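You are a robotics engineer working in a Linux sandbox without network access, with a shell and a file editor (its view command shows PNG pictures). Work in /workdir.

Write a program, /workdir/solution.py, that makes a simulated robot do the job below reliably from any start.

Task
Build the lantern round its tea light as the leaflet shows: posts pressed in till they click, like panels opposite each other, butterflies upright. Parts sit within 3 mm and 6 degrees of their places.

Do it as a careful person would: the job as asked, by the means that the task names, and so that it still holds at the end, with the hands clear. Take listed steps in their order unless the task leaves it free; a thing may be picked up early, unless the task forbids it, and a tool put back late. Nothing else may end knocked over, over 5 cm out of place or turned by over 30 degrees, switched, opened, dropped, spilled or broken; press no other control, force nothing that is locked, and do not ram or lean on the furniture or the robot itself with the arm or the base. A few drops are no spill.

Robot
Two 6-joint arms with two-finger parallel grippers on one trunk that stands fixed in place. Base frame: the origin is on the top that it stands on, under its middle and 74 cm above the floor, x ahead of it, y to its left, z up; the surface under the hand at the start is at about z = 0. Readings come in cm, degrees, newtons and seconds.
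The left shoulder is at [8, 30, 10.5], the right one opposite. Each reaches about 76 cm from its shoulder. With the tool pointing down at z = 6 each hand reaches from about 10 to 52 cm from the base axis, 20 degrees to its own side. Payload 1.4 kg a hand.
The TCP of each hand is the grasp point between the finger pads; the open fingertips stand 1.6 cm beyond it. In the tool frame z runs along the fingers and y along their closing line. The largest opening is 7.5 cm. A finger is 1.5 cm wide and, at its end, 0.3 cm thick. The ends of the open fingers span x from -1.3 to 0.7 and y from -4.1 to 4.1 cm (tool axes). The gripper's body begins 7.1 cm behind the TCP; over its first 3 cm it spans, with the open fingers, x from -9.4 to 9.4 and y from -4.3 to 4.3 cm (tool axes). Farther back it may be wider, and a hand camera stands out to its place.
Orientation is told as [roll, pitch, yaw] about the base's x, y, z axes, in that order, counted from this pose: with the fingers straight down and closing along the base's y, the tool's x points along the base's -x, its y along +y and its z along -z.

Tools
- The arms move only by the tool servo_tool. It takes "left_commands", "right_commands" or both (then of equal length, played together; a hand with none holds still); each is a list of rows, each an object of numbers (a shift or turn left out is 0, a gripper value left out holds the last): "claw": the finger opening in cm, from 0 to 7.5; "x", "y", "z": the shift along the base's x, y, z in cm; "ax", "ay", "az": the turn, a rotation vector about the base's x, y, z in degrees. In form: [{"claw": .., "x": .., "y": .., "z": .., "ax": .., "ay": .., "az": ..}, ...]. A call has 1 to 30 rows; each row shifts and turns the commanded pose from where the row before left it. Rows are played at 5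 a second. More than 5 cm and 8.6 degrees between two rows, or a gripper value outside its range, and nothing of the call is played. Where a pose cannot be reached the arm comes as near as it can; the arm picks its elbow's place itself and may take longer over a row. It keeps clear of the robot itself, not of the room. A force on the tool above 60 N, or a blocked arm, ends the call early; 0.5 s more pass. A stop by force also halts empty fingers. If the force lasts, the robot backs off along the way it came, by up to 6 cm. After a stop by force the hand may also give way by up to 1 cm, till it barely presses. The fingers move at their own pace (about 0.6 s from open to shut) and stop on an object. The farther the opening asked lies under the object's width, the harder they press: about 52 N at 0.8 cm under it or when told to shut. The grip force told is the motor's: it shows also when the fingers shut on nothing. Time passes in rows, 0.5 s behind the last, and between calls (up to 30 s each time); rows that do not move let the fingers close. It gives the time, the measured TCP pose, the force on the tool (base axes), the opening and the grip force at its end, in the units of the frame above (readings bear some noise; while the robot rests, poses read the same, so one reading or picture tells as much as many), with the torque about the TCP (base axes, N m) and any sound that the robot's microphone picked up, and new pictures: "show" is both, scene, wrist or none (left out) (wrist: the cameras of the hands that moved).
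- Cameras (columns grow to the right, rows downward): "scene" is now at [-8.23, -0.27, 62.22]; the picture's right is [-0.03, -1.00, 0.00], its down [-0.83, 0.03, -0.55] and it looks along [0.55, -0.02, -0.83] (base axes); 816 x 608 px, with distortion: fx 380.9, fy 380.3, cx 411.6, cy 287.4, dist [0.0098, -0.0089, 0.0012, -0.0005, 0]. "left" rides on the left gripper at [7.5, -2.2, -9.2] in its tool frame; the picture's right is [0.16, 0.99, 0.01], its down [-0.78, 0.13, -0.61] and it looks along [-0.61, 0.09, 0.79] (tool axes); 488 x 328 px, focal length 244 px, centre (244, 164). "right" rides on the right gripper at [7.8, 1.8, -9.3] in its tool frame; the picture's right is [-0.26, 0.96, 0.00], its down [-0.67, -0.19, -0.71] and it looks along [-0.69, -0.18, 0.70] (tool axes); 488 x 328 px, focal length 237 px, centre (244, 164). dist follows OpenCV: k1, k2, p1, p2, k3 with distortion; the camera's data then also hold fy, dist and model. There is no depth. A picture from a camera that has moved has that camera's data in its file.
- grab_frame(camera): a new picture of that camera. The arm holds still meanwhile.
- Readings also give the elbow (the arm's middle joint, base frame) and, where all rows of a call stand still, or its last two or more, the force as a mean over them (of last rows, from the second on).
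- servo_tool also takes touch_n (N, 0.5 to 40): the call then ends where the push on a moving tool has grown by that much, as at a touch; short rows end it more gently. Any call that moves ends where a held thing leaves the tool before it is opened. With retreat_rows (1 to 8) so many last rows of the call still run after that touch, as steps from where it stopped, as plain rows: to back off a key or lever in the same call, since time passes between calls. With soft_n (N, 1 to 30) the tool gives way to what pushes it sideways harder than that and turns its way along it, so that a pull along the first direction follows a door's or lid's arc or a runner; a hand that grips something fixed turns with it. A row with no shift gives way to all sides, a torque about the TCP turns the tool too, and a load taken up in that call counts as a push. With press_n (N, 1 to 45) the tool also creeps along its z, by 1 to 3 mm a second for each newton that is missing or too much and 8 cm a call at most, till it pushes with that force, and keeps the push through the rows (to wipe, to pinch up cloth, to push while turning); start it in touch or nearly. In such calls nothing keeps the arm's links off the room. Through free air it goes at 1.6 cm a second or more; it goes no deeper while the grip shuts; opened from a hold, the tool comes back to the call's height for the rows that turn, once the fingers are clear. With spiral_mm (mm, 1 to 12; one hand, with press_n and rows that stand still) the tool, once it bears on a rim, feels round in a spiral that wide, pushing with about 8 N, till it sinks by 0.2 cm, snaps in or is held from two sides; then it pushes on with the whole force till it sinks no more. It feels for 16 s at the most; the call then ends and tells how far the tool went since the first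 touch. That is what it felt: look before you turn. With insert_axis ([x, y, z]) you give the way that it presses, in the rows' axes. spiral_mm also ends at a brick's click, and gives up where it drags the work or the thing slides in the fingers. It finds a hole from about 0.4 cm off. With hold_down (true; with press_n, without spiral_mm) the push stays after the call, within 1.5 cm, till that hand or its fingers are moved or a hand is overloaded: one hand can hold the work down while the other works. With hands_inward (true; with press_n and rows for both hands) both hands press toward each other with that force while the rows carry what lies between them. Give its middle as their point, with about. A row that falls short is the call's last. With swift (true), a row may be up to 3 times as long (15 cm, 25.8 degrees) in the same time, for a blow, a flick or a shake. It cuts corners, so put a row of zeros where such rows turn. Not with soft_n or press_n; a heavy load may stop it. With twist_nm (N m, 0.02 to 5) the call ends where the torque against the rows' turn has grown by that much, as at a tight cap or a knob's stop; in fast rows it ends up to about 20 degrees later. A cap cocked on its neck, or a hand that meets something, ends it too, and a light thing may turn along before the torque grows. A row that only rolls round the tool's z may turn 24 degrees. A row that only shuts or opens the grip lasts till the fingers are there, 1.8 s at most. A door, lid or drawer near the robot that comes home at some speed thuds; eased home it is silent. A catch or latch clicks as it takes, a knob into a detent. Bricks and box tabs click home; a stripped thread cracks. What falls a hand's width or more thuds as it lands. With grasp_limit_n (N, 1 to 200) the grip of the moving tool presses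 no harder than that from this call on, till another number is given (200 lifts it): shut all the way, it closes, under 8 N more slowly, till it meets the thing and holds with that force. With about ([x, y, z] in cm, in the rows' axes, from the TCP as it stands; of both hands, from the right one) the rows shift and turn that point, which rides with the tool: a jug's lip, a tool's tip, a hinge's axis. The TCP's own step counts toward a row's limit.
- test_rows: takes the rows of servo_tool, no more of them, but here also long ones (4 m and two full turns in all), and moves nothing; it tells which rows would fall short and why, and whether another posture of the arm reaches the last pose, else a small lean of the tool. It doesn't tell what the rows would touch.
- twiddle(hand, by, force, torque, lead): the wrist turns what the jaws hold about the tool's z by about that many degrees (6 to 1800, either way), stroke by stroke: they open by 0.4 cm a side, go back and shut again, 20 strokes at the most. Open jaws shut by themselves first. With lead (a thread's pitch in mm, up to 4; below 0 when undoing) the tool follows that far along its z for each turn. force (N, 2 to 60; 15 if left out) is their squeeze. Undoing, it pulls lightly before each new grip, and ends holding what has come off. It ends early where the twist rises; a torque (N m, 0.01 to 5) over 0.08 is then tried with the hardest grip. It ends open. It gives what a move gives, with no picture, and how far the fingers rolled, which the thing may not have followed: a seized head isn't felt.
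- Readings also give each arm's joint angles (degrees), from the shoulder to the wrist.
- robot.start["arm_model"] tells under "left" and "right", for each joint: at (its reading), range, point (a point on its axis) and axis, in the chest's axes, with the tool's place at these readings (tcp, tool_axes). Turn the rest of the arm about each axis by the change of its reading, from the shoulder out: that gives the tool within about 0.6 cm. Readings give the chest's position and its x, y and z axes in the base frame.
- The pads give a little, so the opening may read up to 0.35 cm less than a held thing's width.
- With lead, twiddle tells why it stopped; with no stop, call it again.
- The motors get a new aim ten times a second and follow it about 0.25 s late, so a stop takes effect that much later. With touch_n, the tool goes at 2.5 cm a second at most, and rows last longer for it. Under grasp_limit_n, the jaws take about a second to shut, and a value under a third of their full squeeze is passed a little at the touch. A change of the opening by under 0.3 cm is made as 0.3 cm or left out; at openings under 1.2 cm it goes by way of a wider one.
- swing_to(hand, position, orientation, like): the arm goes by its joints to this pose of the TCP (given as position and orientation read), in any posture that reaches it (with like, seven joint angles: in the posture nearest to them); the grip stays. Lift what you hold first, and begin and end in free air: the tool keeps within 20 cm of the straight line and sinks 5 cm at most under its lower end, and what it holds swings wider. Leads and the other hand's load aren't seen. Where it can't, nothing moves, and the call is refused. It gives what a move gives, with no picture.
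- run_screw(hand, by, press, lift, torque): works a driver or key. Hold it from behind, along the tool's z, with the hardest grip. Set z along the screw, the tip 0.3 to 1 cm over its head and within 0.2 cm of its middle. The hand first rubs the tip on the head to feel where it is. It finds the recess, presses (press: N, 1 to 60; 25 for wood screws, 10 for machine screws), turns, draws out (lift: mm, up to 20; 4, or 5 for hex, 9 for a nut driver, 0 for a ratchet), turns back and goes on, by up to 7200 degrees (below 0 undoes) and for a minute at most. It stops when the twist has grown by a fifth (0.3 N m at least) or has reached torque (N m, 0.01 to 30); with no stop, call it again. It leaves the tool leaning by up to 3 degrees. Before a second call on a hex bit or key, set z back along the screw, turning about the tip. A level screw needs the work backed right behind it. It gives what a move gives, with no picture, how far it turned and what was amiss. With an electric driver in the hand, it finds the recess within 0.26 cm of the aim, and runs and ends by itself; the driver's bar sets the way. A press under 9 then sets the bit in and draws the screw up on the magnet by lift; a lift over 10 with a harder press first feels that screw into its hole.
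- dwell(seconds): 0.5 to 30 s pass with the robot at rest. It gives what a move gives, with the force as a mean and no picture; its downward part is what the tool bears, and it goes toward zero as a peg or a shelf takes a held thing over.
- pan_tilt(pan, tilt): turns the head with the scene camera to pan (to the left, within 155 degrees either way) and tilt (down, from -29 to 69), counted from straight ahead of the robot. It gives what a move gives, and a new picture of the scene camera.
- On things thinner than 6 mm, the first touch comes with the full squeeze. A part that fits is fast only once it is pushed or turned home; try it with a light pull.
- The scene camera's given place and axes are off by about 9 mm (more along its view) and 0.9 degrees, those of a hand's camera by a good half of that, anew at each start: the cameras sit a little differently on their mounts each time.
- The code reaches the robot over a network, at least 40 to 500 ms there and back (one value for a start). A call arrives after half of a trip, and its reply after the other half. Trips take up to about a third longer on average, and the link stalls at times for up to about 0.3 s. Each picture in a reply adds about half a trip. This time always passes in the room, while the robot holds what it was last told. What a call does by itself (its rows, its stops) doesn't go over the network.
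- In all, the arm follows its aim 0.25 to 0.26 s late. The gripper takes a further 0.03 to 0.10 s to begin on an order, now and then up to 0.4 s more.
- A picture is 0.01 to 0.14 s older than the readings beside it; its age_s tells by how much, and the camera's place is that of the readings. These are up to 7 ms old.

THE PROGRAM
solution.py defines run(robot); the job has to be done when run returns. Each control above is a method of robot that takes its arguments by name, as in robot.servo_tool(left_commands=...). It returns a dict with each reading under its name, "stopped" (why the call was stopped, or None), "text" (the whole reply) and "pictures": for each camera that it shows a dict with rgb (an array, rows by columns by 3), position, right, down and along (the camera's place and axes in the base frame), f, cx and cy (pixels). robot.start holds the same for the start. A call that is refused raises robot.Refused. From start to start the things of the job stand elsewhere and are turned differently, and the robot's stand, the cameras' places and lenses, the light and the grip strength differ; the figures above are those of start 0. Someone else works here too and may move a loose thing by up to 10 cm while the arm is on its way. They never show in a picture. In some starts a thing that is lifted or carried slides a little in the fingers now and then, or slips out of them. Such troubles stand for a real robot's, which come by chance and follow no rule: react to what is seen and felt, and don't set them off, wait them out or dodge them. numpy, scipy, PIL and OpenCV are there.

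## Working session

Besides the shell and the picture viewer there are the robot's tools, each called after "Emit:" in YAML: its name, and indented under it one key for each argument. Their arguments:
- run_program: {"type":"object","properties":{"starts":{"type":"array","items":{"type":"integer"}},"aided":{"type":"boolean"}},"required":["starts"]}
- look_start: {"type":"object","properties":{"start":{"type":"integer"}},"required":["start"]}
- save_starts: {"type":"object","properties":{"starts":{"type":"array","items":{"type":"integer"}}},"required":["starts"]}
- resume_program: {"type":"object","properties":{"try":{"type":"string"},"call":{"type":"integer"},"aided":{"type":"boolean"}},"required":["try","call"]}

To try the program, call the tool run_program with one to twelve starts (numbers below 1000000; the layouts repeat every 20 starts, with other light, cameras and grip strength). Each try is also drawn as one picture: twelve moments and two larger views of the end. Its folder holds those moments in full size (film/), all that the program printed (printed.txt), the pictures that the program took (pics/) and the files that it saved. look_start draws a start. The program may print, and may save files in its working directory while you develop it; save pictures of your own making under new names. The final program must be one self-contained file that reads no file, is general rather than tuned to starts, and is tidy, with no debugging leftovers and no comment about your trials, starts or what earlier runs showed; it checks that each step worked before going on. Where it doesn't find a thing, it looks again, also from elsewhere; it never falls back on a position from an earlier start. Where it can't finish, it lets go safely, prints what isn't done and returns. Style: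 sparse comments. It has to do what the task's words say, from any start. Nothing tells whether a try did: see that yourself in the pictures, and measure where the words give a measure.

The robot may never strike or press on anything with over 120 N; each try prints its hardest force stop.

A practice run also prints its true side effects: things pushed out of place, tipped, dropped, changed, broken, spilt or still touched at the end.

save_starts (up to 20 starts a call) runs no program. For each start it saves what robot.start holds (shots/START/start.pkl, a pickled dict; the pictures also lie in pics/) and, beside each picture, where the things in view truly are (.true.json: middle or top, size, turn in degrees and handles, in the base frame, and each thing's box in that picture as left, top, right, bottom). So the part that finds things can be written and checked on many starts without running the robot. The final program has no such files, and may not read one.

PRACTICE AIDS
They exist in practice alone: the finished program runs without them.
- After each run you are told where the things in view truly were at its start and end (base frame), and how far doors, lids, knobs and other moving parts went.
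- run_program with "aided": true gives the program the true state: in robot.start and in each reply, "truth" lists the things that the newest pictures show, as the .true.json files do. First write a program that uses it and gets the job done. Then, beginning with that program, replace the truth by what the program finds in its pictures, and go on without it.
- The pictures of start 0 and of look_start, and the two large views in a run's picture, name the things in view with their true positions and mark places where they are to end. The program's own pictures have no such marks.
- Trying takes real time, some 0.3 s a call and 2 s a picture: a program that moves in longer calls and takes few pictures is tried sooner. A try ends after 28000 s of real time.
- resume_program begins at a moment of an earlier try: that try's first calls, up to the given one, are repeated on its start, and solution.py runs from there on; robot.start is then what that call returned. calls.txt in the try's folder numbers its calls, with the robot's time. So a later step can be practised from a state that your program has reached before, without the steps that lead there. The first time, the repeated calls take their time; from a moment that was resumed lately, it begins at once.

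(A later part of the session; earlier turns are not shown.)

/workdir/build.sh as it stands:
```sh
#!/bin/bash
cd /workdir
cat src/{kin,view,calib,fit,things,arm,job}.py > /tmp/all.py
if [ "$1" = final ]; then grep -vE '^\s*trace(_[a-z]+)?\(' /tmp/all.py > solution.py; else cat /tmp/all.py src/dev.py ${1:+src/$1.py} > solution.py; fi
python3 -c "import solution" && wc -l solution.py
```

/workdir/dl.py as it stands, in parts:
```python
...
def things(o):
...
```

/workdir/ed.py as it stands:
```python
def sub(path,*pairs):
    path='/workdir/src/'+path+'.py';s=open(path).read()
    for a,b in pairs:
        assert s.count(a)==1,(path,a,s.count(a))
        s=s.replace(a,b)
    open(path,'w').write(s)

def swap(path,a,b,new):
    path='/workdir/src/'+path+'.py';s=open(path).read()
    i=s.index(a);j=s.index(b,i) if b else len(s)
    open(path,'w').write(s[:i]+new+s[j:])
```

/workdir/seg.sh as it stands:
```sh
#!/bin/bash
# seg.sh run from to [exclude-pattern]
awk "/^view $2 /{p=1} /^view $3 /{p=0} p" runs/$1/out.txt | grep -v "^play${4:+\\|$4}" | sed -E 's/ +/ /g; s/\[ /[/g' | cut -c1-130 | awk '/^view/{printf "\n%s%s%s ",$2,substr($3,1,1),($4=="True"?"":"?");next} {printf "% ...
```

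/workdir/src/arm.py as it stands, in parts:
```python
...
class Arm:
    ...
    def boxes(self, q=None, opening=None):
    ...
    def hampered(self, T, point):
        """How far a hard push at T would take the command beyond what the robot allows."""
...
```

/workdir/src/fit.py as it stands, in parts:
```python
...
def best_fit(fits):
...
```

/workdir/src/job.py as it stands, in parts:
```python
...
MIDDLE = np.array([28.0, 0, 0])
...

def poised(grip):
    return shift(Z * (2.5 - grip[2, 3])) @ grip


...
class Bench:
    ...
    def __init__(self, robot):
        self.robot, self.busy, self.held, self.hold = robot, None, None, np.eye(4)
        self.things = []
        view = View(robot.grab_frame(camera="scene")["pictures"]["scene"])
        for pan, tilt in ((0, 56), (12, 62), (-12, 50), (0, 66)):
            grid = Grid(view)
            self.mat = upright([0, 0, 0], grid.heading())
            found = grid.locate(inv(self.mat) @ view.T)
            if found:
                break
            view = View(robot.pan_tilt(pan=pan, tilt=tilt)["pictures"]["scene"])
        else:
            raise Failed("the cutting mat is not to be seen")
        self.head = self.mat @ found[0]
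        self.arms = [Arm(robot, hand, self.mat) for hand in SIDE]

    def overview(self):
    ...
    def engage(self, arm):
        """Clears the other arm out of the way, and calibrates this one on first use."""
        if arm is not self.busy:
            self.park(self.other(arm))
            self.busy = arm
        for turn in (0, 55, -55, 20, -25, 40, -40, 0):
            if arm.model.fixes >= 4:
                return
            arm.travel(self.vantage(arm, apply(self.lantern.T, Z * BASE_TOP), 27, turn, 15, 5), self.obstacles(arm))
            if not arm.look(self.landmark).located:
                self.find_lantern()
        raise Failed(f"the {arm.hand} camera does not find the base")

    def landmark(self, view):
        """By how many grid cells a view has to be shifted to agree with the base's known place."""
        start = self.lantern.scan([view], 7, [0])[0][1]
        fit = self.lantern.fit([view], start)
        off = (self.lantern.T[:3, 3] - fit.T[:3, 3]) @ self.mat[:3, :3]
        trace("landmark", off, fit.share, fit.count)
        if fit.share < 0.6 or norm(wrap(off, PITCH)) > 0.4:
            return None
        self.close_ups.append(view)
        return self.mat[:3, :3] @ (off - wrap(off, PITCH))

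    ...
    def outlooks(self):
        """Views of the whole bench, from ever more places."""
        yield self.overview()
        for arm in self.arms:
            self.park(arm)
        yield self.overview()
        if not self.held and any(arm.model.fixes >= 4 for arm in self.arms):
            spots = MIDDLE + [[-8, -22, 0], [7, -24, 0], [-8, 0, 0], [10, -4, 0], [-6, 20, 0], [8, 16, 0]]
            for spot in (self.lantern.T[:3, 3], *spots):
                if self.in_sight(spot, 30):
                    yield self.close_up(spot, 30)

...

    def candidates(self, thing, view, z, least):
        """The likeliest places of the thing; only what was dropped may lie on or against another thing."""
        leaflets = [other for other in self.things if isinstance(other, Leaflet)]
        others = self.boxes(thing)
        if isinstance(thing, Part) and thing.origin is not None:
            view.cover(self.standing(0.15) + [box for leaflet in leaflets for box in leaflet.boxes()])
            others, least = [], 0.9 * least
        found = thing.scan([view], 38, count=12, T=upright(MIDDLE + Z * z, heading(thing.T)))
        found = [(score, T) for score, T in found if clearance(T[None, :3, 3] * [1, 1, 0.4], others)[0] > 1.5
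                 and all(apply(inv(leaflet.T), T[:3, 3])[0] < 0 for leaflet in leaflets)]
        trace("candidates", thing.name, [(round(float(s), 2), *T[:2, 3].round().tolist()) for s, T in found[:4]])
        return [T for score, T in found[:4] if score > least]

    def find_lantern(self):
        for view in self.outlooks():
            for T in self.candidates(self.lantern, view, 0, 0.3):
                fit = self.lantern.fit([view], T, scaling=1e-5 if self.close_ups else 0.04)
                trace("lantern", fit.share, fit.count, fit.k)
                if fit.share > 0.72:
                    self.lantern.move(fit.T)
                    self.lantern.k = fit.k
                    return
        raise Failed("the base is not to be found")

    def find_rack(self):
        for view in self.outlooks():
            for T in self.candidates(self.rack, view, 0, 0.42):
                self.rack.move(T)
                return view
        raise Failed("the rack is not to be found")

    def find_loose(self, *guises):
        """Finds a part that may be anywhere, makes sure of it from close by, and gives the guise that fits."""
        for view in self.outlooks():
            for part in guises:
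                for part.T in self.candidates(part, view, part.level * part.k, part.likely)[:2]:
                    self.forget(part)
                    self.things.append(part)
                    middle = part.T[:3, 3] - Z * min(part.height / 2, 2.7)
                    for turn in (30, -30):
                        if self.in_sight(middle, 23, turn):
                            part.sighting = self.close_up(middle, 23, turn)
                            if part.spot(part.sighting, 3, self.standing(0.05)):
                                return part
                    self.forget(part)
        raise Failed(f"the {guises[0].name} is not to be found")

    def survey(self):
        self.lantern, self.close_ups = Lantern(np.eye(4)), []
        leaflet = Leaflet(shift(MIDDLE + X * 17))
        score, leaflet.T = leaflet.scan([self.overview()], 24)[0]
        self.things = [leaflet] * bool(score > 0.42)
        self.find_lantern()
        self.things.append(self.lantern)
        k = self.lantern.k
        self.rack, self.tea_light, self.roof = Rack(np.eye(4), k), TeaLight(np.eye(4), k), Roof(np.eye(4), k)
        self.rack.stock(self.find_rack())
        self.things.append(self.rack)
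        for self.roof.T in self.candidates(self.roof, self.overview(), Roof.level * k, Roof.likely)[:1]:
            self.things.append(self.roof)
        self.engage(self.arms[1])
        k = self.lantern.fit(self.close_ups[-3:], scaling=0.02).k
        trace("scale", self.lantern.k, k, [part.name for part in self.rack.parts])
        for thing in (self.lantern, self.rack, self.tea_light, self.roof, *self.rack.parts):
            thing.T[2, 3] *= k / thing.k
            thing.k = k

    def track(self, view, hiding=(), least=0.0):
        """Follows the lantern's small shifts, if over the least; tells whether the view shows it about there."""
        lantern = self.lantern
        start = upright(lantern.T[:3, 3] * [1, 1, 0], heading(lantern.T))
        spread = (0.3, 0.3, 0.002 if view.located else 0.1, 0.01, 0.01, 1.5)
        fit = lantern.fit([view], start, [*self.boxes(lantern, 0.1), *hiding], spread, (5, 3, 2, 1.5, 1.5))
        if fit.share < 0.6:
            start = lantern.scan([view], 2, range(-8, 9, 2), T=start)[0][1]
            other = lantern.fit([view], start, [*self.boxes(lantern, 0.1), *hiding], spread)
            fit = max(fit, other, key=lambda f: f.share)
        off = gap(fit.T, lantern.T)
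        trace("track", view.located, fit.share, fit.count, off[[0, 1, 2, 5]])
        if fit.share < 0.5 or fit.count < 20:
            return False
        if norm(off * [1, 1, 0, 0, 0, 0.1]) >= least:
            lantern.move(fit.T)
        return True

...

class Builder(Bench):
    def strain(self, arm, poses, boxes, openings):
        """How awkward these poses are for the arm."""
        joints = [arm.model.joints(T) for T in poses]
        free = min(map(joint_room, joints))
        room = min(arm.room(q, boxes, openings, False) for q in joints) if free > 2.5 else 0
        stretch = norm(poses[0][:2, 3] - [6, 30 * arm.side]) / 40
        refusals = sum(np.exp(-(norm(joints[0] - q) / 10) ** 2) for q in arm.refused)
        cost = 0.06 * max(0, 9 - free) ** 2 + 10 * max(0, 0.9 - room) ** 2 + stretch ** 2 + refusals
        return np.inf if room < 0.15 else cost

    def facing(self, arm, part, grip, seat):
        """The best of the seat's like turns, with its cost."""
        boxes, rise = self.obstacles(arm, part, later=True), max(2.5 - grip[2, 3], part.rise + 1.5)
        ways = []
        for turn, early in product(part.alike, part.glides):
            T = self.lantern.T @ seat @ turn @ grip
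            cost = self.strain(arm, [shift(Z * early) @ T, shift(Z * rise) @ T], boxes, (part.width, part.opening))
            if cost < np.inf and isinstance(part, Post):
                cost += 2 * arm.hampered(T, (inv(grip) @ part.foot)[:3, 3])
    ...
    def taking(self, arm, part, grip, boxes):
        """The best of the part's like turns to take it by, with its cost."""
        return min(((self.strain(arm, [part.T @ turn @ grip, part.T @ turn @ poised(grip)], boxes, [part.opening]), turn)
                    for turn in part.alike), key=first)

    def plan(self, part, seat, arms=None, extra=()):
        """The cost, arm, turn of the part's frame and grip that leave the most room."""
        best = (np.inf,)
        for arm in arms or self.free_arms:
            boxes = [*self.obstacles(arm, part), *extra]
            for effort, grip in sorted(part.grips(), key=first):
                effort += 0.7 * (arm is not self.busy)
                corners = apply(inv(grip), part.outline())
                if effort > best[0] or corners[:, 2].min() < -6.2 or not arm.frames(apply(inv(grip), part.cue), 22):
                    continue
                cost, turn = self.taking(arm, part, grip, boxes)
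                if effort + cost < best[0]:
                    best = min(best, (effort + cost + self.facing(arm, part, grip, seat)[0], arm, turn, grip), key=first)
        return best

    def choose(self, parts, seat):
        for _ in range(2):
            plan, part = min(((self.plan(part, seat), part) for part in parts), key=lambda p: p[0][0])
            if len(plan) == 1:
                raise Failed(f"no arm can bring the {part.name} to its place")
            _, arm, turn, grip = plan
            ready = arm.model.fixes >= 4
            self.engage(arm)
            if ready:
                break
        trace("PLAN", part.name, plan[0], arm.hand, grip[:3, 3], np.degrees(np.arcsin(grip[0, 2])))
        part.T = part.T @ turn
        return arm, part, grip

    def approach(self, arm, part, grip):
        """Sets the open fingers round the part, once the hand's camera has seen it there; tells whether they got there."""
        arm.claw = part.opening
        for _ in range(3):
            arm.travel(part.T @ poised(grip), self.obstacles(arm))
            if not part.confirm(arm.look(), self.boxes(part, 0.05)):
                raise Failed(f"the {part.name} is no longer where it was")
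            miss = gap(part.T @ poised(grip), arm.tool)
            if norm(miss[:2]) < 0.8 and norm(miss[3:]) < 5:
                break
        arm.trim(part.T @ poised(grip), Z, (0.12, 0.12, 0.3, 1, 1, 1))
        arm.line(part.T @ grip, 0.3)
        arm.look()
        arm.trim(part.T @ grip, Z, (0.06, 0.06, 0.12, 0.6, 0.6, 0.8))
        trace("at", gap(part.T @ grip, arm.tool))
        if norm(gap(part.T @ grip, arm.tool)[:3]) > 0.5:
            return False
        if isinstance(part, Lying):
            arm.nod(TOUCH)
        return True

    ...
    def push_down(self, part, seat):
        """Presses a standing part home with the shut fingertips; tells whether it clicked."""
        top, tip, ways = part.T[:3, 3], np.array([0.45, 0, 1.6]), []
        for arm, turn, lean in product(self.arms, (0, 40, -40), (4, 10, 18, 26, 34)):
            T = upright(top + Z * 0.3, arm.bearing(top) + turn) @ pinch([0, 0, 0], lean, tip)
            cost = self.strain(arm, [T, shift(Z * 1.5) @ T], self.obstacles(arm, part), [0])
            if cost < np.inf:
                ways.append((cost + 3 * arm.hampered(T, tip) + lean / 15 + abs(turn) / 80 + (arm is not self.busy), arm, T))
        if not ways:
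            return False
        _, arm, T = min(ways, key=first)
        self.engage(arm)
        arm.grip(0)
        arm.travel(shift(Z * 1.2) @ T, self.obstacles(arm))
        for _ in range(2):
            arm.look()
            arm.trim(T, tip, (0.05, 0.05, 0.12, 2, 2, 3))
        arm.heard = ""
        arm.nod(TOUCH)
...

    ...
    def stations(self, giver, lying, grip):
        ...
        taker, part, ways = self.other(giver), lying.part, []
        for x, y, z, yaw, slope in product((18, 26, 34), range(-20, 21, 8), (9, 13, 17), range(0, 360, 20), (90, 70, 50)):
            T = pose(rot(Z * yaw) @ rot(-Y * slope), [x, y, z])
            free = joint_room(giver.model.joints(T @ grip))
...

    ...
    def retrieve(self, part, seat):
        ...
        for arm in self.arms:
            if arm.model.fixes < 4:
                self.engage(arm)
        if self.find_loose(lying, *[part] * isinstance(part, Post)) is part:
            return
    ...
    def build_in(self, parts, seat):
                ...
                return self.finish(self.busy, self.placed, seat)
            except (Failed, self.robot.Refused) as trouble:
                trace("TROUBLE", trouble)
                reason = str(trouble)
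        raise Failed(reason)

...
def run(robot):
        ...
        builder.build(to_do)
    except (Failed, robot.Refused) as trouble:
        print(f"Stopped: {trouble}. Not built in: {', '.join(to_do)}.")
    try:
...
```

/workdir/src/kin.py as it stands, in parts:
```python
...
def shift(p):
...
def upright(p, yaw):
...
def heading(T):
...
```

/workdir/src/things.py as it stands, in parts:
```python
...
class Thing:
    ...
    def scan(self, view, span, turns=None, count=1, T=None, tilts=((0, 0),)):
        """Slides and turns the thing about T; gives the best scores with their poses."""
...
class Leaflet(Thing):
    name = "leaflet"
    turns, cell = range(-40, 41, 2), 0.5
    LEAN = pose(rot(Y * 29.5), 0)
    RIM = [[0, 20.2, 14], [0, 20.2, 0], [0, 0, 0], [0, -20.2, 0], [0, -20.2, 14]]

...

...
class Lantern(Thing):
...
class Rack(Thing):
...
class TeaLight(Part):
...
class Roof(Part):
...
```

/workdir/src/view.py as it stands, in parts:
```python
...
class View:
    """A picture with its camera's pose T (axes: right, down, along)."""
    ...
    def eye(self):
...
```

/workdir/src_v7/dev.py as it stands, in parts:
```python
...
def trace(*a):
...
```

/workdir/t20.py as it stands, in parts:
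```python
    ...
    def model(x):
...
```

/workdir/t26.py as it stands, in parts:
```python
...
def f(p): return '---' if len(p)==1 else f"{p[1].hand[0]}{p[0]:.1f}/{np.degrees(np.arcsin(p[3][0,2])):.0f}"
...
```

```bash
cd /workdir && cat > /tmp/e1.py <<'EOF'
from ed import *
sub('job',
('''def poised(grip):
    return''','''def poised(grip):
    """The grip, drawn back to just above the part."""
    return'''),
('''        self.robot, self.busy, self.held, self.hold = robot, None, None, np.eye(4)
        self.things = []
        view = View(''','''        self.robot, self.things, self.close_ups = robot, [], []
        self.lantern, self.rack, self.tea_light, self.roof = (
            kind(np.eye(4), 1.0) for kind in (Lantern, Rack, TeaLight, Roof))
        self.busy = self.held = None
        self.hold = np.eye(4)
        view = View('''),
("            if arm.model.fixes >= 4:\n                return","            if arm.model.ready:\n                return"),
("self.lantern.scan([view], 7, [0])","self.lantern.scan(view, 7, [0])"),
("any(arm.model.fixes >= 4 for arm in self.arms)","any(arm.model.ready for arm in self.arms)"),
('''    def candidates(self, thing, view, z, least):''','''    def candidates(self, thing, view):'''),
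('''        others = self.boxes(thing)
''','''        others, least = self.boxes(thing), thing.likely
'''),
("thing.scan([view], 38, count=12, T=upright(MIDDLE + Z * z, heading(thing.T)))","thing.scan(view, 38, count=12, T=upright(MIDDLE + Z * thing.level * thing.k, heading(thing.T)))"),
("self.candidates(self.lantern, view, 0, 0.3)","self.candidates(self.lantern, view)"),
("self.candidates(self.rack, view, 0, 0.42)","self.candidates(self.rack, view)"),
("self.candidates(part, view, part.level * part.k, part.likely)","self.candidates(part, view)"),
('''        self.lantern, self.close_ups = Lantern(np.eye(4)), []
        leaflet = Leaflet(shift(MIDDLE + X * 17))
        score, leaflet.T = leaflet.scan([self.overview()], 24)[0]
        self.things = [leaflet] * bool(score > 0.42)
        self.find_lantern()
        self.things.append(self.lantern)
        k = self.lantern.k
        self.rack, self.tea_light, self.roof = Rack(np.eye(4), k), TeaLight(np.eye(4), k), Roof(np.eye(4), k)
''','''        leaflet = Leaflet(shift(MIDDLE + X * 17))
        score, leaflet.T = leaflet.scan(self.overview(), 24)[0]
        if score > leaflet.likely:
            self.things.append(leaflet)
        self.find_lantern()
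        self.things.append(self.lantern)
        self.resize(self.lantern.k)
'''),
("self.candidates(self.roof, self.overview(), Roof.level * k, Roof.likely)","self.candidates(self.roof, self.overview())"),
('''        k = self.lantern.fit(self.close_ups[-3:], scaling=0.02).k
        trace("scale", self.lantern.k, k, [part.name for part in self.rack.parts])
        for thing''','''        self.resize(self.lantern.fit(self.close_ups[-3:], self.lantern.T, scaling=0.02).k)

    def resize(self, k):
        trace("scale", self.lantern.k, k, [part.name for part in self.rack.parts])
        for thing'''),
('''        fit = lantern.fit([view], start, [*self.boxes(lantern, 0.1), *hiding], spread, (5, 3, 2, 1.5, 1.5))
        if fit.share < 0.6:
            start = lantern.scan([view], 2, range(-8, 9, 2), T=start)[0][1]
            other = lantern.fit([view], start, [*self.boxes(lantern, 0.1), *hiding], spread)
            fit = max(fit, other, key=lambda f: f.share)
''','''        hiding = [*self.boxes(lantern, 0.1), *hiding]
        fit = lantern.fit([view], start, hiding, spread, (5, 3, 2, 1.5, 1.5))
        if fit.share < 0.6:
            start = lantern.scan(view, 2, range(-8, 9, 2), T=start)[0][1]
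            fit = best_fit([fit, lantern.fit([view], start, hiding, spread)])
'''),
('''class Builder(Bench):
''','''class Builder(Bench):
    """Takes the parts, one by one, and builds them in.

    A grip is the tool's pose in the part's frame, and a seat the part's pose in the lantern's frame.
    The held part's pose in the tool's frame is grasp when it is taken, and hold as it was last seen.
    """

    def __init__(self, robot):
        super().__init__(robot)
        self.grasp, self.slid, self.placed = self.hold, 0.0, None

'''),
('''        return min(((self.strain(arm, [part.T @ turn @ grip, part.T @ turn @ poised(grip)], boxes, [part.opening]), turn)
                    for turn in part.alike), key=first)
''','''        ways = [(self.strain(arm, [part.T @ turn @ G for G in (grip, poised(grip))], boxes, [part.opening]), turn)
                for turn in part.alike]
        return min(ways, key=first)
'''),
('''                    best = min(best, (effort + cost + self.facing(arm, part, grip, seat)[0], arm, turn, grip), key=first)
''','''                    cost += effort + self.facing(arm, part, grip, seat)[0]
                    best = min(best, (cost, arm, turn, grip), key=first)
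'''),
('''    def choose(self, parts, seat):
''','''    def choose(self, parts, seat):
        """The arm, part and grip for the seat; planned anew if that arm has yet to be calibrated."""
'''),
("ready = arm.model.fixes >= 4","ready = arm.model.ready"),
('''"""Sets the open fingers round the part, once the hand's camera has seen it there; tells whether they got there."""''',
 '''"""Sets the open fingers round the part, once the camera has seen it there; tells whether they got there."""'''),
('''                ways.append((cost + 3 * arm.hampered(T, tip) + lean / 15 + abs(turn) / 80 + (arm is not self.busy), arm, T))
''','''                cost += 3 * arm.hampered(T, tip) + lean / 15 + abs(turn) / 80 + (arm is not self.busy)
                ways.append((cost, arm, T))
'''),
('''        for x, y, z, yaw, slope in product((18, 26, 34), range(-20, 21, 8), (9, 13, 17), range(0, 360, 20), (90, 70, 50)):
''','''        places = product((18, 26, 34), range(-20, 21, 8), (9, 13, 17))
        for (x, y, z), yaw, slope in product(places, range(0, 360, 20), (90, 70, 50)):
'''),
("            if arm.model.fixes < 4:","            if not arm.model.ready:"),
('''        if self.find_loose(lying, *[part] * isinstance(part, Post)) is part:''','''        guises = (lying, part) if isinstance(part, Post) else (lying,)
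        if self.find_loose(*guises) is part:'''),
("            except (Failed, self.robot.Refused) as trouble:","            except (Failed, ValueError, self.robot.Refused) as trouble:"),
('''    except (Failed, robot.Refused) as trouble:
        print(f"Stopped''','''    except Exception as trouble:
        trace(__import__("traceback").format_exc())
        print(f"Stopped'''),
('''    except (Failed, robot.Refused) as trouble:
        print(f"The hands''','''    except Exception as trouble:
        trace(__import__("traceback").format_exc())
        print(f"The hands'''),
('''                trace("TROUBLE", trouble)
''','''                trace("TROUBLE", trouble, "" if isinstance(trouble, Failed) else __import__("traceback").format_exc())
'''),
)
sub('things',('''    turns, cell = range(-40, 41, 2), 0.5
''','''    turns, cell, likely = range(-40, 41, 2), 0.5, 0.42
'''))
EOF
cp /tmp/e1.py . && python3 e1.py && rm e1.py && ./build.sh final && python3 lint.py; ls; cat t26.py
```

```text
2197 solution.py
never read [('run', 2183), ('_', 492)]
default never passed __init__ k
a1.py
a2.py
a3.py
a4.py
a5.py
a6.py
a7.py
a8.py
build.sh
dl.py
e2.py
ed.py
held.pkl
lib.py
lint.py
mont.py
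out.txt
pics
plot.py
posts.pkl
runs
s1.py
s2.py
seg.sh
shots
slides.pkl
solution.py
src
src_v1
src_v2
src_v3
src_v4
src_v5
src_v6
src_v7
start0
survey.py
t1.py
t10.py
t11.py
t12.py
t13.py
t14.py
t15.py
t16.py
t17.py
t18.py
t19.py
t2.py
t20.py
t21.py
t22.py
t23.py
t24.py
t25.py
t26.py
t27.py
t28.py
t29.py
t3.py
t30.py
t31.py
t32.py
t33.py
t34.py
t35.py
t36.py
t37.py
t38.py
t39.py
t4.py
t40.py
t41.py
t42.py
t43.py
t44.py
t45.py
t46.py
t47.py
t48.py
t49.py
t5.py
t50.py
t51.py
t52.py
t53.py
t6.py
t7.py
t8.py
t9.py
v
v1.py
v2.py
v3.py
v4.py
from lib import *
from multiprocessing import Pool
cv2.setNumThreads(1)
class Fake:
    def __init__(s,st): s.start=st
    def grab_frame(s,camera): return s.start
def setup(s):
    st=pickle.load(open(f'shots/{s}/start.pkl','rb'));b=Builder(Fake(st));T=json.load(open(f'shots/{s}/pics/000_scene.true.json'))['things']
    z0=T[0]['foot_top_z'][0];k=T[0]['size'][0]/10;b.lantern=Lantern(upright([*T[0]['centre'][:2],0],T[0]['yaw']),k);parts=[]
    for a in b.arms: a.model.x[14]=-z0;a.q=inverse(a.side,tool_pose([26, 44 * a.side, 17], 30 * a.side, 12))
    for t in T:
        if 'yaw' not in t: continue
        P=upright([*t['centre'][:2],t['foot_top_z'][1]-z0],t['yaw']);n=t['name']
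        if n.endswith('post'): parts.append(Post(P,k))
        if n.endswith('panel'): parts.append(Panel(P,k,n.split()[0]))
        if n.endswith('light'): b.tea_light=TeaLight(P,k)
        if n=='lantern roof': b.roof=Roof(P,k)
        if n.endswith('rack'): b.rack=Rack(P@shift(-Z*2.2*k),k)
        if n.endswith('leaflet'): leaf=Leaflet(upright([*t['centre'][:2],0],t['yaw']+90)@shift([-t['size'][1]/2,0,0]))
    b.rack.parts=parts;b.things=[b.lantern,b.rack,b.tea_light,b.roof,leaf]
    return b,k
def f(p): return '---' if len(p)==1 else f"{p[1].hand[0]}{p[0]:.1f}/{np.degrees(np.arcsin(p[3][0,2])):.0f}"
def g(b,q,p): return f(p)+('' if len(p)==1 else f"/{-apply(p[3],PAD)[2]:.0f}")
def one(s):
    b,k=setup(s);parts=b.rack.parts;tea,roof=b.tea_light,b.roof;o=f'{s:2d}';t0=time.time()
    def put(part,p,seat):
        for g in (b.things,b.rack.parts):
            if part in g: g.remove(part)
        part.T=b.lantern.T@seat;b.lantern.parts.append(part);b.busy=p[1]
    b.busy=b.arms[1];p=b.plan(tea,shift(Z*2.91*k));o+=' tea '+f(p)+''.join('-' if b.vantage(a,tea.T[:3,3],23) is None else '+' for a in b.arms)
    if len(p)>1: put(tea,p,shift(Z*2.91*k))
    seats=sorted([shift((c*SOCKET+Z*POST_TOP)*k) for c in CORNERS],key=lambda T:-norm((b.lantern.T@T)[:2,3]-[6,30]));o+=' posts';b.busy=b.arms[0]
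    for seat in seats:
        p,part=min(((b.plan(q,seat),q) for q in parts if q.name=='post'),key=lambda x:x[0][0]);o+=f(p)[0];put(part,p,seat)
    pan=sorted(parts,key=lambda p:p.T[0,3]);b.busy=b.arms[0]
    for yaw in (0,180,90,270): o+=' |'+' '.join(g(b,q,b.plan(q,upright([0,0,0],yaw)@shift(np.array([0,SOCKET,9.66])*k))) for q in (pan[0],pan[3]))
    b.busy=b.arms[1]
    return o+' roof '+f(b.plan(roof,shift(Z*14.75*k)))
if __name__=='__main__':
    for o in Pool(2).imap(one,[int(a) for a in sys.argv[1:]] or [s for s in SHOTS if s<20]): print(o)
```

```bash
cd /workdir && ./build.sh && OMP_NUM_THREADS=1 timeout 250 python3 t26.py 1 5 9; OMP_NUM_THREADS=1 timeout 250 python3 t41.py 1 2>&1 | tail -8
```

```text
2249 solution.py
 1 tea r2.4/3++ postsrrrr |r4.9/16/3 l2.8/22/3 |r4.8/16/3 l6.4/29/3 |r4.2/10/2 l2.8/16/2 |r4.3/10/2 l3.1/22/3 roof r0.8/10
 5 tea r9.4/-31++ postsrrrr |r3.3/16/2 r3.8/22/2 |r3.4/16/2 r3.9/22/2 |r3.6/22/2 r3.8/22/2 |r3.6/16/2 r3.9/22/2 roof r0.6/10
 9 tea r2.5/3++ postsllll |l2.4/22/3 l2.9/22/3 |l3.6/29/2 l4.1/29/2 |l2.4/22/3 l2.9/22/3 |l2.9/22/3 l3.4/22/3 roof r1.2/10
  File "/workdir/t41.py", line 20, in <module>
    R=Pool(2).map(one,[(s,n) for s in SHOTS if s<20 for n in range(int(sys.argv[1]))],1)
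    return self._map_async(func, iterable, mapstar, chunksize).get()
           ~~~~~~~~~~~~~~~~~~~~~~~~~~~~~~~~~~~~~~~~~~~~~~~~~~~~~~~^^
    raise self._value
TypeError: 'NoneType' object is not subscriptable
```

```bash
cd /workdir && cat t41.py; OMP_NUM_THREADS=1 timeout 250 python3 t41.py 1 2>&1 | head -30
```

```text
from t26 import *
def one(a):
    s,n=a;rng=np.random.default_rng(s*100+n);b,k=setup(s);parts=b.rack.parts;kind=n%2
    b.things.remove(b.tea_light);b.tea_light.T=b.lantern.T@shift(Z*2.91*k);b.lantern.parts.append(b.tea_light)
    seats=sorted([shift((c*SOCKET+Z*POST_TOP)*k) for c in CORNERS],key=lambda T:-norm((b.lantern.T@T)[:2,3]-[0,20]))
    posts=[p for p in parts if p.name=='post'];rng.shuffle(posts);m=4 if kind else rng.integers(4)
    for p,T in list(zip(posts,seats))[:m]: parts.remove(p);p.T=b.lantern.T@T;b.lantern.parts.append(p)
    if kind: part=parts[rng.integers(4)];seat=upright([0,0,0],90*rng.integers(4))@shift(np.array([0,SOCKET,9.66])*k)
    else: part,seat=posts[m],seats[m]
    parts.remove(part);L=part.fallen()
    for _ in range(999):
        u=rng.random();c=(part.T*u+b.lantern.T*(1-u))[:2,3]+rng.normal(0,6,2);L.T=upright([*c,L.height*k],rng.uniform(0,360))
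        if clearance(apply(L.T,L.outline()),b.boxes()+b.arms[0].mast).min()>0.5: break
    b.things.append(L);b.busy=b.arms[0];t=time.time();o=f"{s} {part.name[:4]} {c.round()} {heading(L.T):.0f}: "
    try: g,_,grip,st=b.plan_offer(L,seat);o+=f"{g.hand[0]}{int(grip[1,1])} {np.degrees(np.arcsin(grip[0,2])):.0f} {st[:3,3]} {np.degrees(np.arcsin(st[2,0])):.0f}"
    except Failed:
        o+='FAIL '+' '.join(f"{a.hand[0]}:pick{int(min(b.strain(a,[L.T@tu@g],b.obstacles(a,L)[:-1],[L.opening]) for tu in L.alike for e,g in L.grips())<99)},put{int(any(b.facing(a,part,g,seat)[0]<99 for e,g in part.grips()))}" for a in b.arms)
    return o+f" {time.time()-t:.0f}s"
if __name__=='__main__':
    R=Pool(2).map(one,[(s,n) for s in SHOTS if s<20 for n in range(int(sys.argv[1]))],1)
    print('\n'.join(r for r in R if 'FAIL' in r or len(sys.argv)>2));print(sum('FAIL' in r for r in R),len(R))
multiprocessing.pool.RemoteTraceback: 
"""
Traceback (most recent call last):
  File "/workdir/t41.py", line 15, in one
    try: g,_,grip,st=b.plan_offer(L,seat);o+=f"{g.hand[0]}{int(grip[1,1])} {np.degrees(np.arcsin(grip[0,2])):.0f} {st[:3,3]} {np.degrees(np.arcsin(st[2,0])):.0f}"
                                                                                                                   ~~^^^^^^
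TypeError: 'NoneType' object is not subscriptable
"""

The above exception was the direct cause of the following exception:

Traceback (most recent call last):
  File "/workdir/t41.py", line 20, in <module>
    R=Pool(2).map(one,[(s,n) for s in SHOTS if s<20 for n in range(int(sys.argv[1]))],1)
TypeError: 'NoneType' object is not subscriptable
```

```bash
cd /workdir && ./build.sh drop2 && rm -rf src_v8 && cp -r src src_v8
```

```text
2265 solution.py
```

Emit:
run_program:
  starts: [1,3,7,9,12,14]
  aided: true

```text
start 1: the program ran to its end; ended at 1057 s after 508 calls; force stops 0; side effects: ln panel was dropped, not set down; picture: runs/027_start1/film.png
truly, at the start (base frame, cm): square lantern base middle [20.6, -10.6, 0.5], turned -15.0 degrees; teal butterfly panel middle [11.7, 13.4, 4.7], turned -78.0 degrees; purple flower panel middle [15.7, 14.2, 4.7], turned -78.0 degrees; teal butterfly panel middle [19.6, 15.0, 4.7], turned -78.0 degrees; purple flower panel middle [23.5, 15.8, 4.7], turned -78.0 degrees; white wax tea light middle [22.8, -21.6, 1.3], turned 20.0 degrees; lantern roof middle [33.3, -29.6, 3.2], turned -41.0 degrees; grooved post middle [12.9, 6.6, 4.7], turned -64.0 degrees; grooved post middle [16.8, 7.4, 4.7], turned 140.0 degrees; grooved post middle [20.8, 8.3, 4.7], turned -144.0 degrees; grooved post middle [24.7, 9.1, 4.7], turned 130.0 degrees; roof board middle [27.5, -26.1, 0.1], turned -85.0 degrees; lantern leaflet middle [47.2, -4.5, 11.9], turned -72.0 degrees; panel rack middle [17.9, 12.3, 0.7], turned -78.0 degrees; pink napkin middle [37.7, -57.1, 1.1], its own corners [[34.7, -61.0, -0.4], [28.2, -56.2, -0.4], [31.6, -47.2, -0.4], [50.4, -63.1, -0.4]], 32% lying open
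truly, at the end (base frame, cm): square lantern base middle [20.6, -10.6, 0.5], turned -15.0 degrees; teal butterfly panel middle [11.8, 13.4, 4.7], turned -78.0 degrees; purple flower panel middle [15.1, 14.1, 4.7], turned -78.0 degrees; teal butterfly panel middle [17.8, 10.3, 3.4], turned -168.0 degrees; purple flower panel middle [23.6, 15.8, 4.7], turned -78.0 degrees; white wax tea light middle [20.6, -10.7, 1.7], turned 39.0 degrees; lantern roof middle [33.3, -29.6, 3.2], turned -41.0 degrees; grooved post middle [18.0, -6.2, 4.8], turned -105.0 degrees; grooved post middle [16.2, -13.2, 4.8], turned 75.0 degrees; grooved post middle [25.0, -8.0, 4.8], turned 166.0 degrees; grooved post middle [23.2, -15.1, 4.8], turned 166.0 degrees; roof board middle [27.5, -26.1, 0.1], turned -85.0 degrees; pink napkin middle [37.7, -57.1, 1.1], its own corners [[34.7, -61.0, -0.4], [28.2, -56.2, -0.4], [31.6, -47.2, -0.4], [50.4, -63.1, -0.4]], 32% lying open; panel rack middle [17.9, 12.3, 0.7], turned -78.0 degrees
Stopped: the fallen teal panel is not to be found. Not built in: teal panel, teal panel, purple panel, purple panel, roof.

start 3: the program ran to its end; ended at 779 s after 383 calls; force stops 0; side effects: none; picture: runs/027_start3/film.png
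truly, at the start (base frame, cm): square lantern base middle [22.8, -1.1, 0.4], turned 16.0 degrees; teal butterfly panel middle [18.6, 18.3, 4.6], turned -78.0 degrees; purple flower panel middle [22.6, 19.1, 4.6], turned -78.0 degrees; teal butterfly panel middle [26.5, 19.9, 4.6], turned -78.0 degrees; purple flower panel middle [30.5, 20.7, 4.6], turned -78.0 degrees; white wax tea light middle [38.5, -26.0, 1.2], turned 57.0 degrees; lantern roof middle [35.7, -16.4, 3.1], turned 5.0 degrees; grooved post middle [19.8, 11.4, 4.6], turned -148.0 degrees; grooved post middle [23.7, 12.3, 4.6], turned -155.0 degrees; grooved post middle [27.7, 13.1, 4.6], turned 179.0 degrees; grooved post middle [31.7, 13.9, 4.6], turned 11.0 degrees; roof board middle [31.8, -22.4, -0.1], turned -80.0 degrees; panel rack middle [24.8, 17.2, 0.5], turned -78.0 degrees; pink napkin middle [44.2, -53.1, 1.0], its own corners [[41.1, -56.9, -0.5], [34.7, -52.1, -0.5], [38.2, -43.2, -0.5], [56.8, -59.1, -0.5]], 32% lying open; lantern leaflet middle [56.1, -4.5, 12.3], turned -82.0 degrees
truly, at the end (base frame, cm): square lantern base middle [22.8, -1.1, 0.4], turned 15.0 degrees; teal butterfly panel middle [18.7, 18.3, 4.6], turned -78.0 degrees; purple flower panel middle [22.6, 19.1, 4.6], turned -78.0 degrees; teal butterfly panel middle [32.3, 13.1, 0.6], turned -94.0 degrees; purple flower panel middle [30.6, 20.8, 4.6], turned -78.0 degrees; white wax tea light middle [22.8, -1.2, 1.6], turned 107.0 degrees; lantern roof middle [35.7, -16.4, 3.1], turned 5.0 degrees; grooved post middle [27.3, -3.7, 4.7], turned -74.0 degrees; grooved post middle [18.3, 1.4, 4.7], turned -165.0 degrees; grooved post middle [20.3, -5.6, 4.7], turned 105.0 degrees; grooved post middle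 [25.4, 3.4, 4.7], turned -163.0 degrees; pink napkin middle [44.2, -53.1, 1.0], its own corners [[41.1, -56.9, -0.5], [34.7, -52.1, -0.5], [38.2, -43.2, -0.5], [56.8, -59.1, -0.5]], 32% lying open; roof board middle [31.8, -22.4, -0.1], turned -80.0 degrees; panel rack middle [24.8, 17.2, 0.5], turned -78.0 degrees
Stopped: the fallen teal panel lies where it cannot be picked up. Not built in: teal panel, teal panel, purple panel, purple panel, roof.

start 7: the program ran to its end; ended at 3559 s after 2157 calls; force stops 0; side effects: none; picture: runs/027_start7/film.png
truly, at the start (base frame, cm): square lantern base middle [30.5, -13.5, 0.6], turned 11.0 degrees; teal butterfly panel middle [29.1, 10.3, 4.7], turned -114.0 degrees; purple flower panel middle [32.7, 8.7, 4.7], turned -114.0 degrees; teal butterfly panel middle [36.2, 7.1, 4.7], turned -114.0 degrees; purple flower panel middle [39.8, 5.5, 4.7], turned -114.0 degrees; white wax tea light middle [23.4, -27.6, 1.4], turned -126.0 degrees; lantern roof middle [34.0, -30.5, 3.3], turned -141.0 degrees; grooved post middle [26.2, 4.2, 4.7], turned 130.0 degrees; grooved post middle [29.8, 2.6, 4.7], turned -154.0 degrees; grooved post middle [33.3, 1.1, 4.7], turned -83.0 degrees; grooved post middle [36.9, -0.5, 4.7], turned 36.0 degrees; roof board middle [29.0, -29.6, 0.2], turned -99.0 degrees; lantern leaflet middle [58.2, -15.1, 12.1], turned -92.0 degrees; panel rack middle [33.4, 6.0, 0.8], turned -114.0 degrees; pink napkin middle [26.6, -64.2, 1.2], its own corners [[22.4, -66.7, -0.3], [18.0, -60.0, -0.3], [24.4, -52.8, -0.3], [36.3, -74.3, -0.3]], 32% lying open
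truly, at the end (base frame, cm): square lantern base middle [30.5, -13.3, 0.6], turned 11.0 degrees; purple flower panel middle [29.8, -9.9, 5.1], turned 11.0 degrees; teal butterfly panel middle [27.0, -14.0, 5.1], turned -79.0 degrees; purple flower panel middle [31.2, -16.7, 5.1], turned -169.0 degrees; lantern roof middle [30.5, -13.3, 11.4], turned -169.0 degrees; grooved post middle [27.7, -17.5, 4.8], turned -78.0 degrees; grooved post middle [33.3, -9.1, 4.8], turned -79.0 degrees; grooved post middle [26.3, -10.5, 4.8], turned 11.0 degrees; roof board middle [29.0, -29.6, 0.2], turned -99.0 degrees; pink napkin middle [26.6, -64.2, 1.2], its own corners [[22.4, -66.7, -0.3], [18.0, -60.0, -0.3], [24.4, -52.8, -0.3], [36.3, -74.3, -0.3]], 32% lying open; panel rack middle [33.0, 7.1, 0.8], turned -115.0 degrees; lantern leaflet middle [58.2, -15.1, 12.1], turned -92.0 degrees
The lantern is built.

start 9: the program ran to its end; ended at 1631 s after 730 calls; force stops 0; side effects: ln panel was dropped, not set down; picture: runs/027_start9/film.png
truly, at the start (base frame, cm): square lantern base middle [26.3, -6.1, 0.4], turned -13.0 degrees; teal butterfly panel middle [27.8, 15.9, 4.8], turned -107.0 degrees; purple flower panel middle [31.8, 14.7, 4.8], turned -107.0 degrees; teal butterfly panel middle [35.9, 13.5, 4.8], turned -107.0 degrees; purple flower panel middle [39.9, 12.3, 4.8], turned -107.0 degrees; white wax tea light middle [27.1, -25.8, 1.4], turned 37.0 degrees; lantern roof middle [35.6, -21.8, 3.4], turned -171.0 degrees; grooved post middle [25.5, 9.1, 4.8], turned 19.0 degrees; grooved post middle [29.5, 7.9, 4.8], turned 106.0 degrees; grooved post middle [33.6, 6.7, 4.8], turned -149.0 degrees; grooved post middle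 [37.6, 5.5, 4.8], turned -152.0 degrees; roof board middle [30.0, -22.5, 0.0], turned -91.0 degrees; panel rack middle [32.9, 11.9, 0.5], turned -107.0 degrees; lantern leaflet middle [55.1, 4.9, 11.9], turned -89.0 degrees; pink napkin middle [30.0, -57.4, 0.9], its own corners [[26.0, -60.2, -0.6], [21.2, -53.7, -0.6], [27.2, -46.1, -0.6], [40.3, -66.9, -0.6]], 32% lying open
truly, at the end (base frame, cm): square lantern base middle [26.3, -6.1, 0.4], turned -13.0 degrees; teal butterfly panel middle [27.9, 15.9, 4.8], turned -107.0 degrees; purple flower panel middle [31.3, 14.9, 4.8], turned -107.0 degrees; teal butterfly panel middle [35.0, 12.5, 2.2], turned -107.0 degrees; purple flower panel middle [39.9, 12.2, 4.8], turned -107.0 degrees; white wax tea light middle [26.2, -6.1, 1.7], turned 38.0 degrees; lantern roof middle [35.6, -21.9, 3.4], turned -170.0 degrees; grooved post middle [29.2, -10.6, 4.9], turned 77.0 degrees; grooved post middle [23.4, -1.6, 4.9], turned -12.0 degrees; grooved post middle [21.8, -9.0, 4.9], turned 167.0 degrees; grooved post middle [30.8, -3.2, 4.9], turned 167.0 degrees; pink napkin middle [30.0, -57.4, 0.9], its own corners [[26.0, -60.2, -0.6], [21.2, -53.7, -0.6], [27.2, -46.1, -0.6], [40.3, -66.9, -0.6]], 32% lying open; roof board middle [30.0, -22.7, 0.0], turned -90.0 degrees; panel rack middle [32.9, 11.9, 0.5], turned -107.0 degrees
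Stopped: the fallen teal panel is not to be found. Not built in: teal panel, teal panel, purple panel, purple panel, roof.

start 12: the program ran to its end; ended at 1629 s after 812 calls; force stops 0; side effects: ln panel was dropped, not set down; picture: runs/027_start12/film.png
truly, at the start (base frame, cm): square lantern base middle [27.0, -9.3, 0.6], turned 72.0 degrees; teal butterfly panel middle [24.5, 10.4, 4.9], turned -95.0 degrees; purple flower panel middle [28.5, 10.0, 4.9], turned -95.0 degrees; teal butterfly panel middle [32.6, 9.7, 4.9], turned -95.0 degrees; purple flower panel middle [36.7, 9.3, 4.9], turned -95.0 degrees; white wax tea light middle [27.7, -22.5, 1.6], turned 101.0 degrees; lantern roof middle [38.4, -30.1, 3.6], turned 89.0 degrees; grooved post middle [23.6, 3.5, 4.9], turned -116.0 degrees; grooved post middle [27.7, 3.1, 4.9], turned -30.0 degrees; grooved post middle [31.8, 2.7, 4.9], turned 71.0 degrees; grooved post middle [35.8, 2.3, 4.9], turned 22.0 degrees; roof board middle [33.7, -25.3, 0.3], turned -76.0 degrees; panel rack middle [30.1, 7.6, 0.8], turned -95.0 degrees; lantern leaflet middle [57.7, -5.7, 12.2], turned -72.0 degrees; pink napkin middle [40.2, -60.7, 1.2], its own corners [[36.7, -64.1, -0.3], [30.9, -58.6, -0.3], [35.3, -50.1, -0.3], [52.0, -68.1, -0.3]], 32% lying open
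truly, at the end (base frame, cm): square lantern base middle [27.0, -9.3, 0.6], turned 72.0 degrees; teal butterfly panel middle [25.9, -12.8, 5.3], turned 162.0 degrees; purple flower panel middle [28.7, 10.2, 4.9], turned -95.0 degrees; teal butterfly panel middle [28.2, -5.8, 5.3], turned -18.0 degrees; purple flower panel middle [30.5, -0.1, 1.0], turned 13.0 degrees; white wax tea light middle [26.9, -9.4, 1.9], turned 98.0 degrees; lantern roof middle [38.4, -30.1, 3.6], turned 89.0 degrees; grooved post middle [29.4, -14.0, 5.0], turned -108.0 degrees; grooved post middle [24.6, -4.7, 5.0], turned 72.0 degrees; grooved post middle [22.4, -11.7, 5.0], turned -17.0 degrees; grooved post middle [31.7, -6.9, 5.0], turned 72.0 degrees; roof board middle [33.7, -25.3, 0.3], turned -76.0 degrees; pink napkin middle [40.2, -60.7, 1.2], its own corners [[36.7, -64.1, -0.3], [30.9, -58.6, -0.3], [35.3, -50.1, -0.3], [52.0, -68.1, -0.3]], 32% lying open; panel rack middle [30.2, 7.7, 0.8], turned -95.0 degrees
Stopped: the fingers did not close on the fallen purple panel. Not built in: purple panel, purple panel, roof.

start 14: the program ran to its end; ended at 2509 s after 1167 calls; force stops 0; side effects: none; picture: runs/027_start14/film.png
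truly, at the start (base frame, cm): square lantern base middle [28.0, -4.9, 0.0], turned 11.0 degrees; teal butterfly panel middle [16.1, 11.2, 4.2], turned -75.0 degrees; purple flower panel middle [20.0, 12.3, 4.2], turned -75.0 degrees; teal butterfly panel middle [23.9, 13.3, 4.2], turned -75.0 degrees; purple flower panel middle [27.8, 14.4, 4.2], turned -75.0 degrees; white wax tea light middle [28.0, -17.4, 1.0], turned 94.0 degrees; lantern roof middle [38.7, -16.1, 2.6], turned -49.0 degrees; grooved post middle [18.1, 4.6, 4.2], turned -23.0 degrees; grooved post middle [22.0, 5.6, 4.2], turned 159.0 degrees; grooved post middle [25.9, 6.7, 4.2], turned 67.0 degrees; grooved post middle [29.8, 7.7, 4.2], turned 118.0 degrees; roof board middle [31.8, -21.3, -0.4], turned -95.0 degrees; panel rack middle [22.8, 10.6, 0.1], turned -75.0 degrees; pink napkin middle [39.0, -56.2, 0.6], its own corners [[35.8, -59.9, -0.9], [29.5, -55.0, -0.9], [33.3, -46.1, -0.9], [51.5, -62.6, -0.9]], 32% lying open; lantern leaflet middle [54.5, -1.2, 11.7], turned -83.0 degrees
truly, at the end (base frame, cm): square lantern base middle [28.1, -5.0, 0.0], turned 11.0 degrees; teal butterfly panel middle [28.8, -8.6, 4.6], turned 11.0 degrees; purple flower panel middle [20.0, 12.2, 4.2], turned -75.0 degrees; teal butterfly panel middle [27.3, -1.4, 4.6], turned 11.0 degrees; purple flower panel middle [31.2, 11.7, 0.5], turned -165.0 degrees; white wax tea light middle [28.1, -5.0, 1.2], turned 2.0 degrees; lantern roof middle [38.7, -16.1, 2.6], turned -48.0 degrees; grooved post middle [32.3, -7.9, 4.3], turned -169.0 degrees; grooved post middle [25.2, -9.3, 4.3], turned 11.0 degrees; grooved post middle [23.8, -2.1, 4.3], turned 100.0 degrees; grooved post middle [30.9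, -0.7, 4.3], turned 12.0 degrees; pink napkin middle [39.0, -56.2, 0.6], its own corners [[35.8, -59.9, -0.9], [29.5, -55.0, -0.9], [33.3, -46.1, -0.9], [51.5, -62.6, -0.9]], 32% lying open; roof board middle [31.8, -21.4, -0.4], turned -95.0 degrees; panel rack middle [22.9, 10.6, 0.1], turned -75.0 degrees
Stopped: the fingers did not close on the fallen purple panel. Not built in: purple panel, purple panel, roof.
```

```bash
cd /workdir && for s in 1 3 7 9 12 14; do echo == $s; grep -E "Traceback|Error|TROUBLE|DROPPED|OFFER|STOP" runs/027_start$s/out.txt | cut -c1-130 | uniq -c; done
```

```text
== 1
      1 DROPPED post [19.58 -6.6  10.14]
      1 TROUBLE test drop 
      1 OFFER left 1 0 [ 18. -12.  13.] 70
      1 DROPPED teal panel [18.16 -4.2  15.74]
      1 TROUBLE test drop 
      1 TROUBLE the teal panel is not in its place 
      7 TROUBLE the fallen teal panel is not to be found 
      1 Traceback (most recent call last):
== 3
      1 DROPPED post [20.63  4.83 12.41]
      1 TROUBLE test drop 
      1 TROUBLE a pose is out of the left arm's reach 
      1 OFFER right 1 0 [18.  4. 13.] 50
      1 DROPPED teal panel [24.86 10.32 10.9 ]
      1 TROUBLE test drop 
      8 TROUBLE the fallen teal panel lies where it cannot be picked up 
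      1 Traceback (most recent call last):
== 7
      1 DROPPED tea light [ 31.49 -18.86   7.27]
      1 TROUBLE test drop 
      1 DROPPED post [ 25.45 -15.06  11.66]
      1 TROUBLE test drop 
      1 TROUBLE the post is not in its place 
      1 TROUBLE no arm can bring the post to its place 
      1 TROUBLE a pose is out of the left arm's reach 
      1 OFFER left -1 10 [18.  4. 17.] 50
      1 DROPPED teal panel [27.44 -2.77 13.59]
      1 TROUBLE test drop 
      1 TROUBLE the teal panel does not go in 
      1 TROUBLE a pose is out of the right arm's reach 
      1 TROUBLE the teal panel does not go in 
      3 TROUBLE a pose is out of the right arm's reach 
      1 DROPPED purple panel [ 24.78 -13.99  17.58]
      1 TROUBLE test drop 
      1 OFFER left 1 0 [18. -4. 13.] 50
      1 DROPPED roof [ 29.01 -35.36  10.86]
      1 TROUBLE test drop 
== 9
      1 DROPPED tea light [25.74 -6.93  6.11]
      1 TROUBLE test drop 
      1 TROUBLE the tea light is not in its place 
      1 DROPPED post [ 21.97 -10.34  13.32]
      1 TROUBLE test drop 
      1 TROUBLE the post is no longer where it was 
      2 TROUBLE the fallen post is not to be found 
      1 TROUBLE the fingers did not close on the fallen post 
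      1 OFFER right 1 20 [18. 12. 17.] 50
      1 DROPPED teal panel [35.24  9.56 15.64]
      1 TROUBLE test drop 
      8 TROUBLE the fallen teal panel is not to be found 
      1 Traceback (most recent call last):
== 12
      1 DROPPED tea light [29.58 -9.87  6.09]
      1 TROUBLE test drop 
      1 TROUBLE the tea light is not in its place 
      1 DROPPED post [ 24.2  -12.21  13.75]
      1 TROUBLE test drop 
      1 OFFER right 1 0 [18. 12. 13.] 70
      1 DROPPED teal panel [30.62  0.07 10.55]
      1 TROUBLE test drop 
      1 OFFER right 1 0 [18. 12. 13.] 70
      1 DROPPED purple panel [24.36 -6.89 18.9 ]
      1 TROUBLE test drop 
      1 TROUBLE the purple panel is not in its place 
      7 TROUBLE the fingers did not close on the fallen purple panel 
      1 Traceback (most recent call last):
== 14
      1 DROPPED post [27.11  1.16 13.92]
      1 TROUBLE test drop 
      1 TROUBLE the post is not in its place 
      1 TROUBLE no arm can bring the post to its place 
      1 TROUBLE the post is not in its place 
      1 OFFER right 1 0 [18.  4. 17.] 70
      1 TROUBLE no arm can bring the post to its place 
      1 OFFER right 1 0 [18. -4. 13.] 50
      1 DROPPED teal panel [18.7   0.21 12.91]
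      1 TROUBLE test drop 
      4 TROUBLE the fingers did not close on the fallen teal panel 
      1 OFFER right -1 0 [34. 12. 17.] 70
      1 DROPPED purple panel [27.78  2.95 13.4 ]
      1 TROUBLE test drop 
      8 TROUBLE the fingers did not close on the fallen purple panel 
      1 Traceback (most recent call last):
```

```bash
cd /workdir && ./build.sh && ./seg.sh 027_start14 "DROPPED purple" "Traceback" "play|view" | head -60 | cut -c1-170
```

```text
2249 solution.py
```

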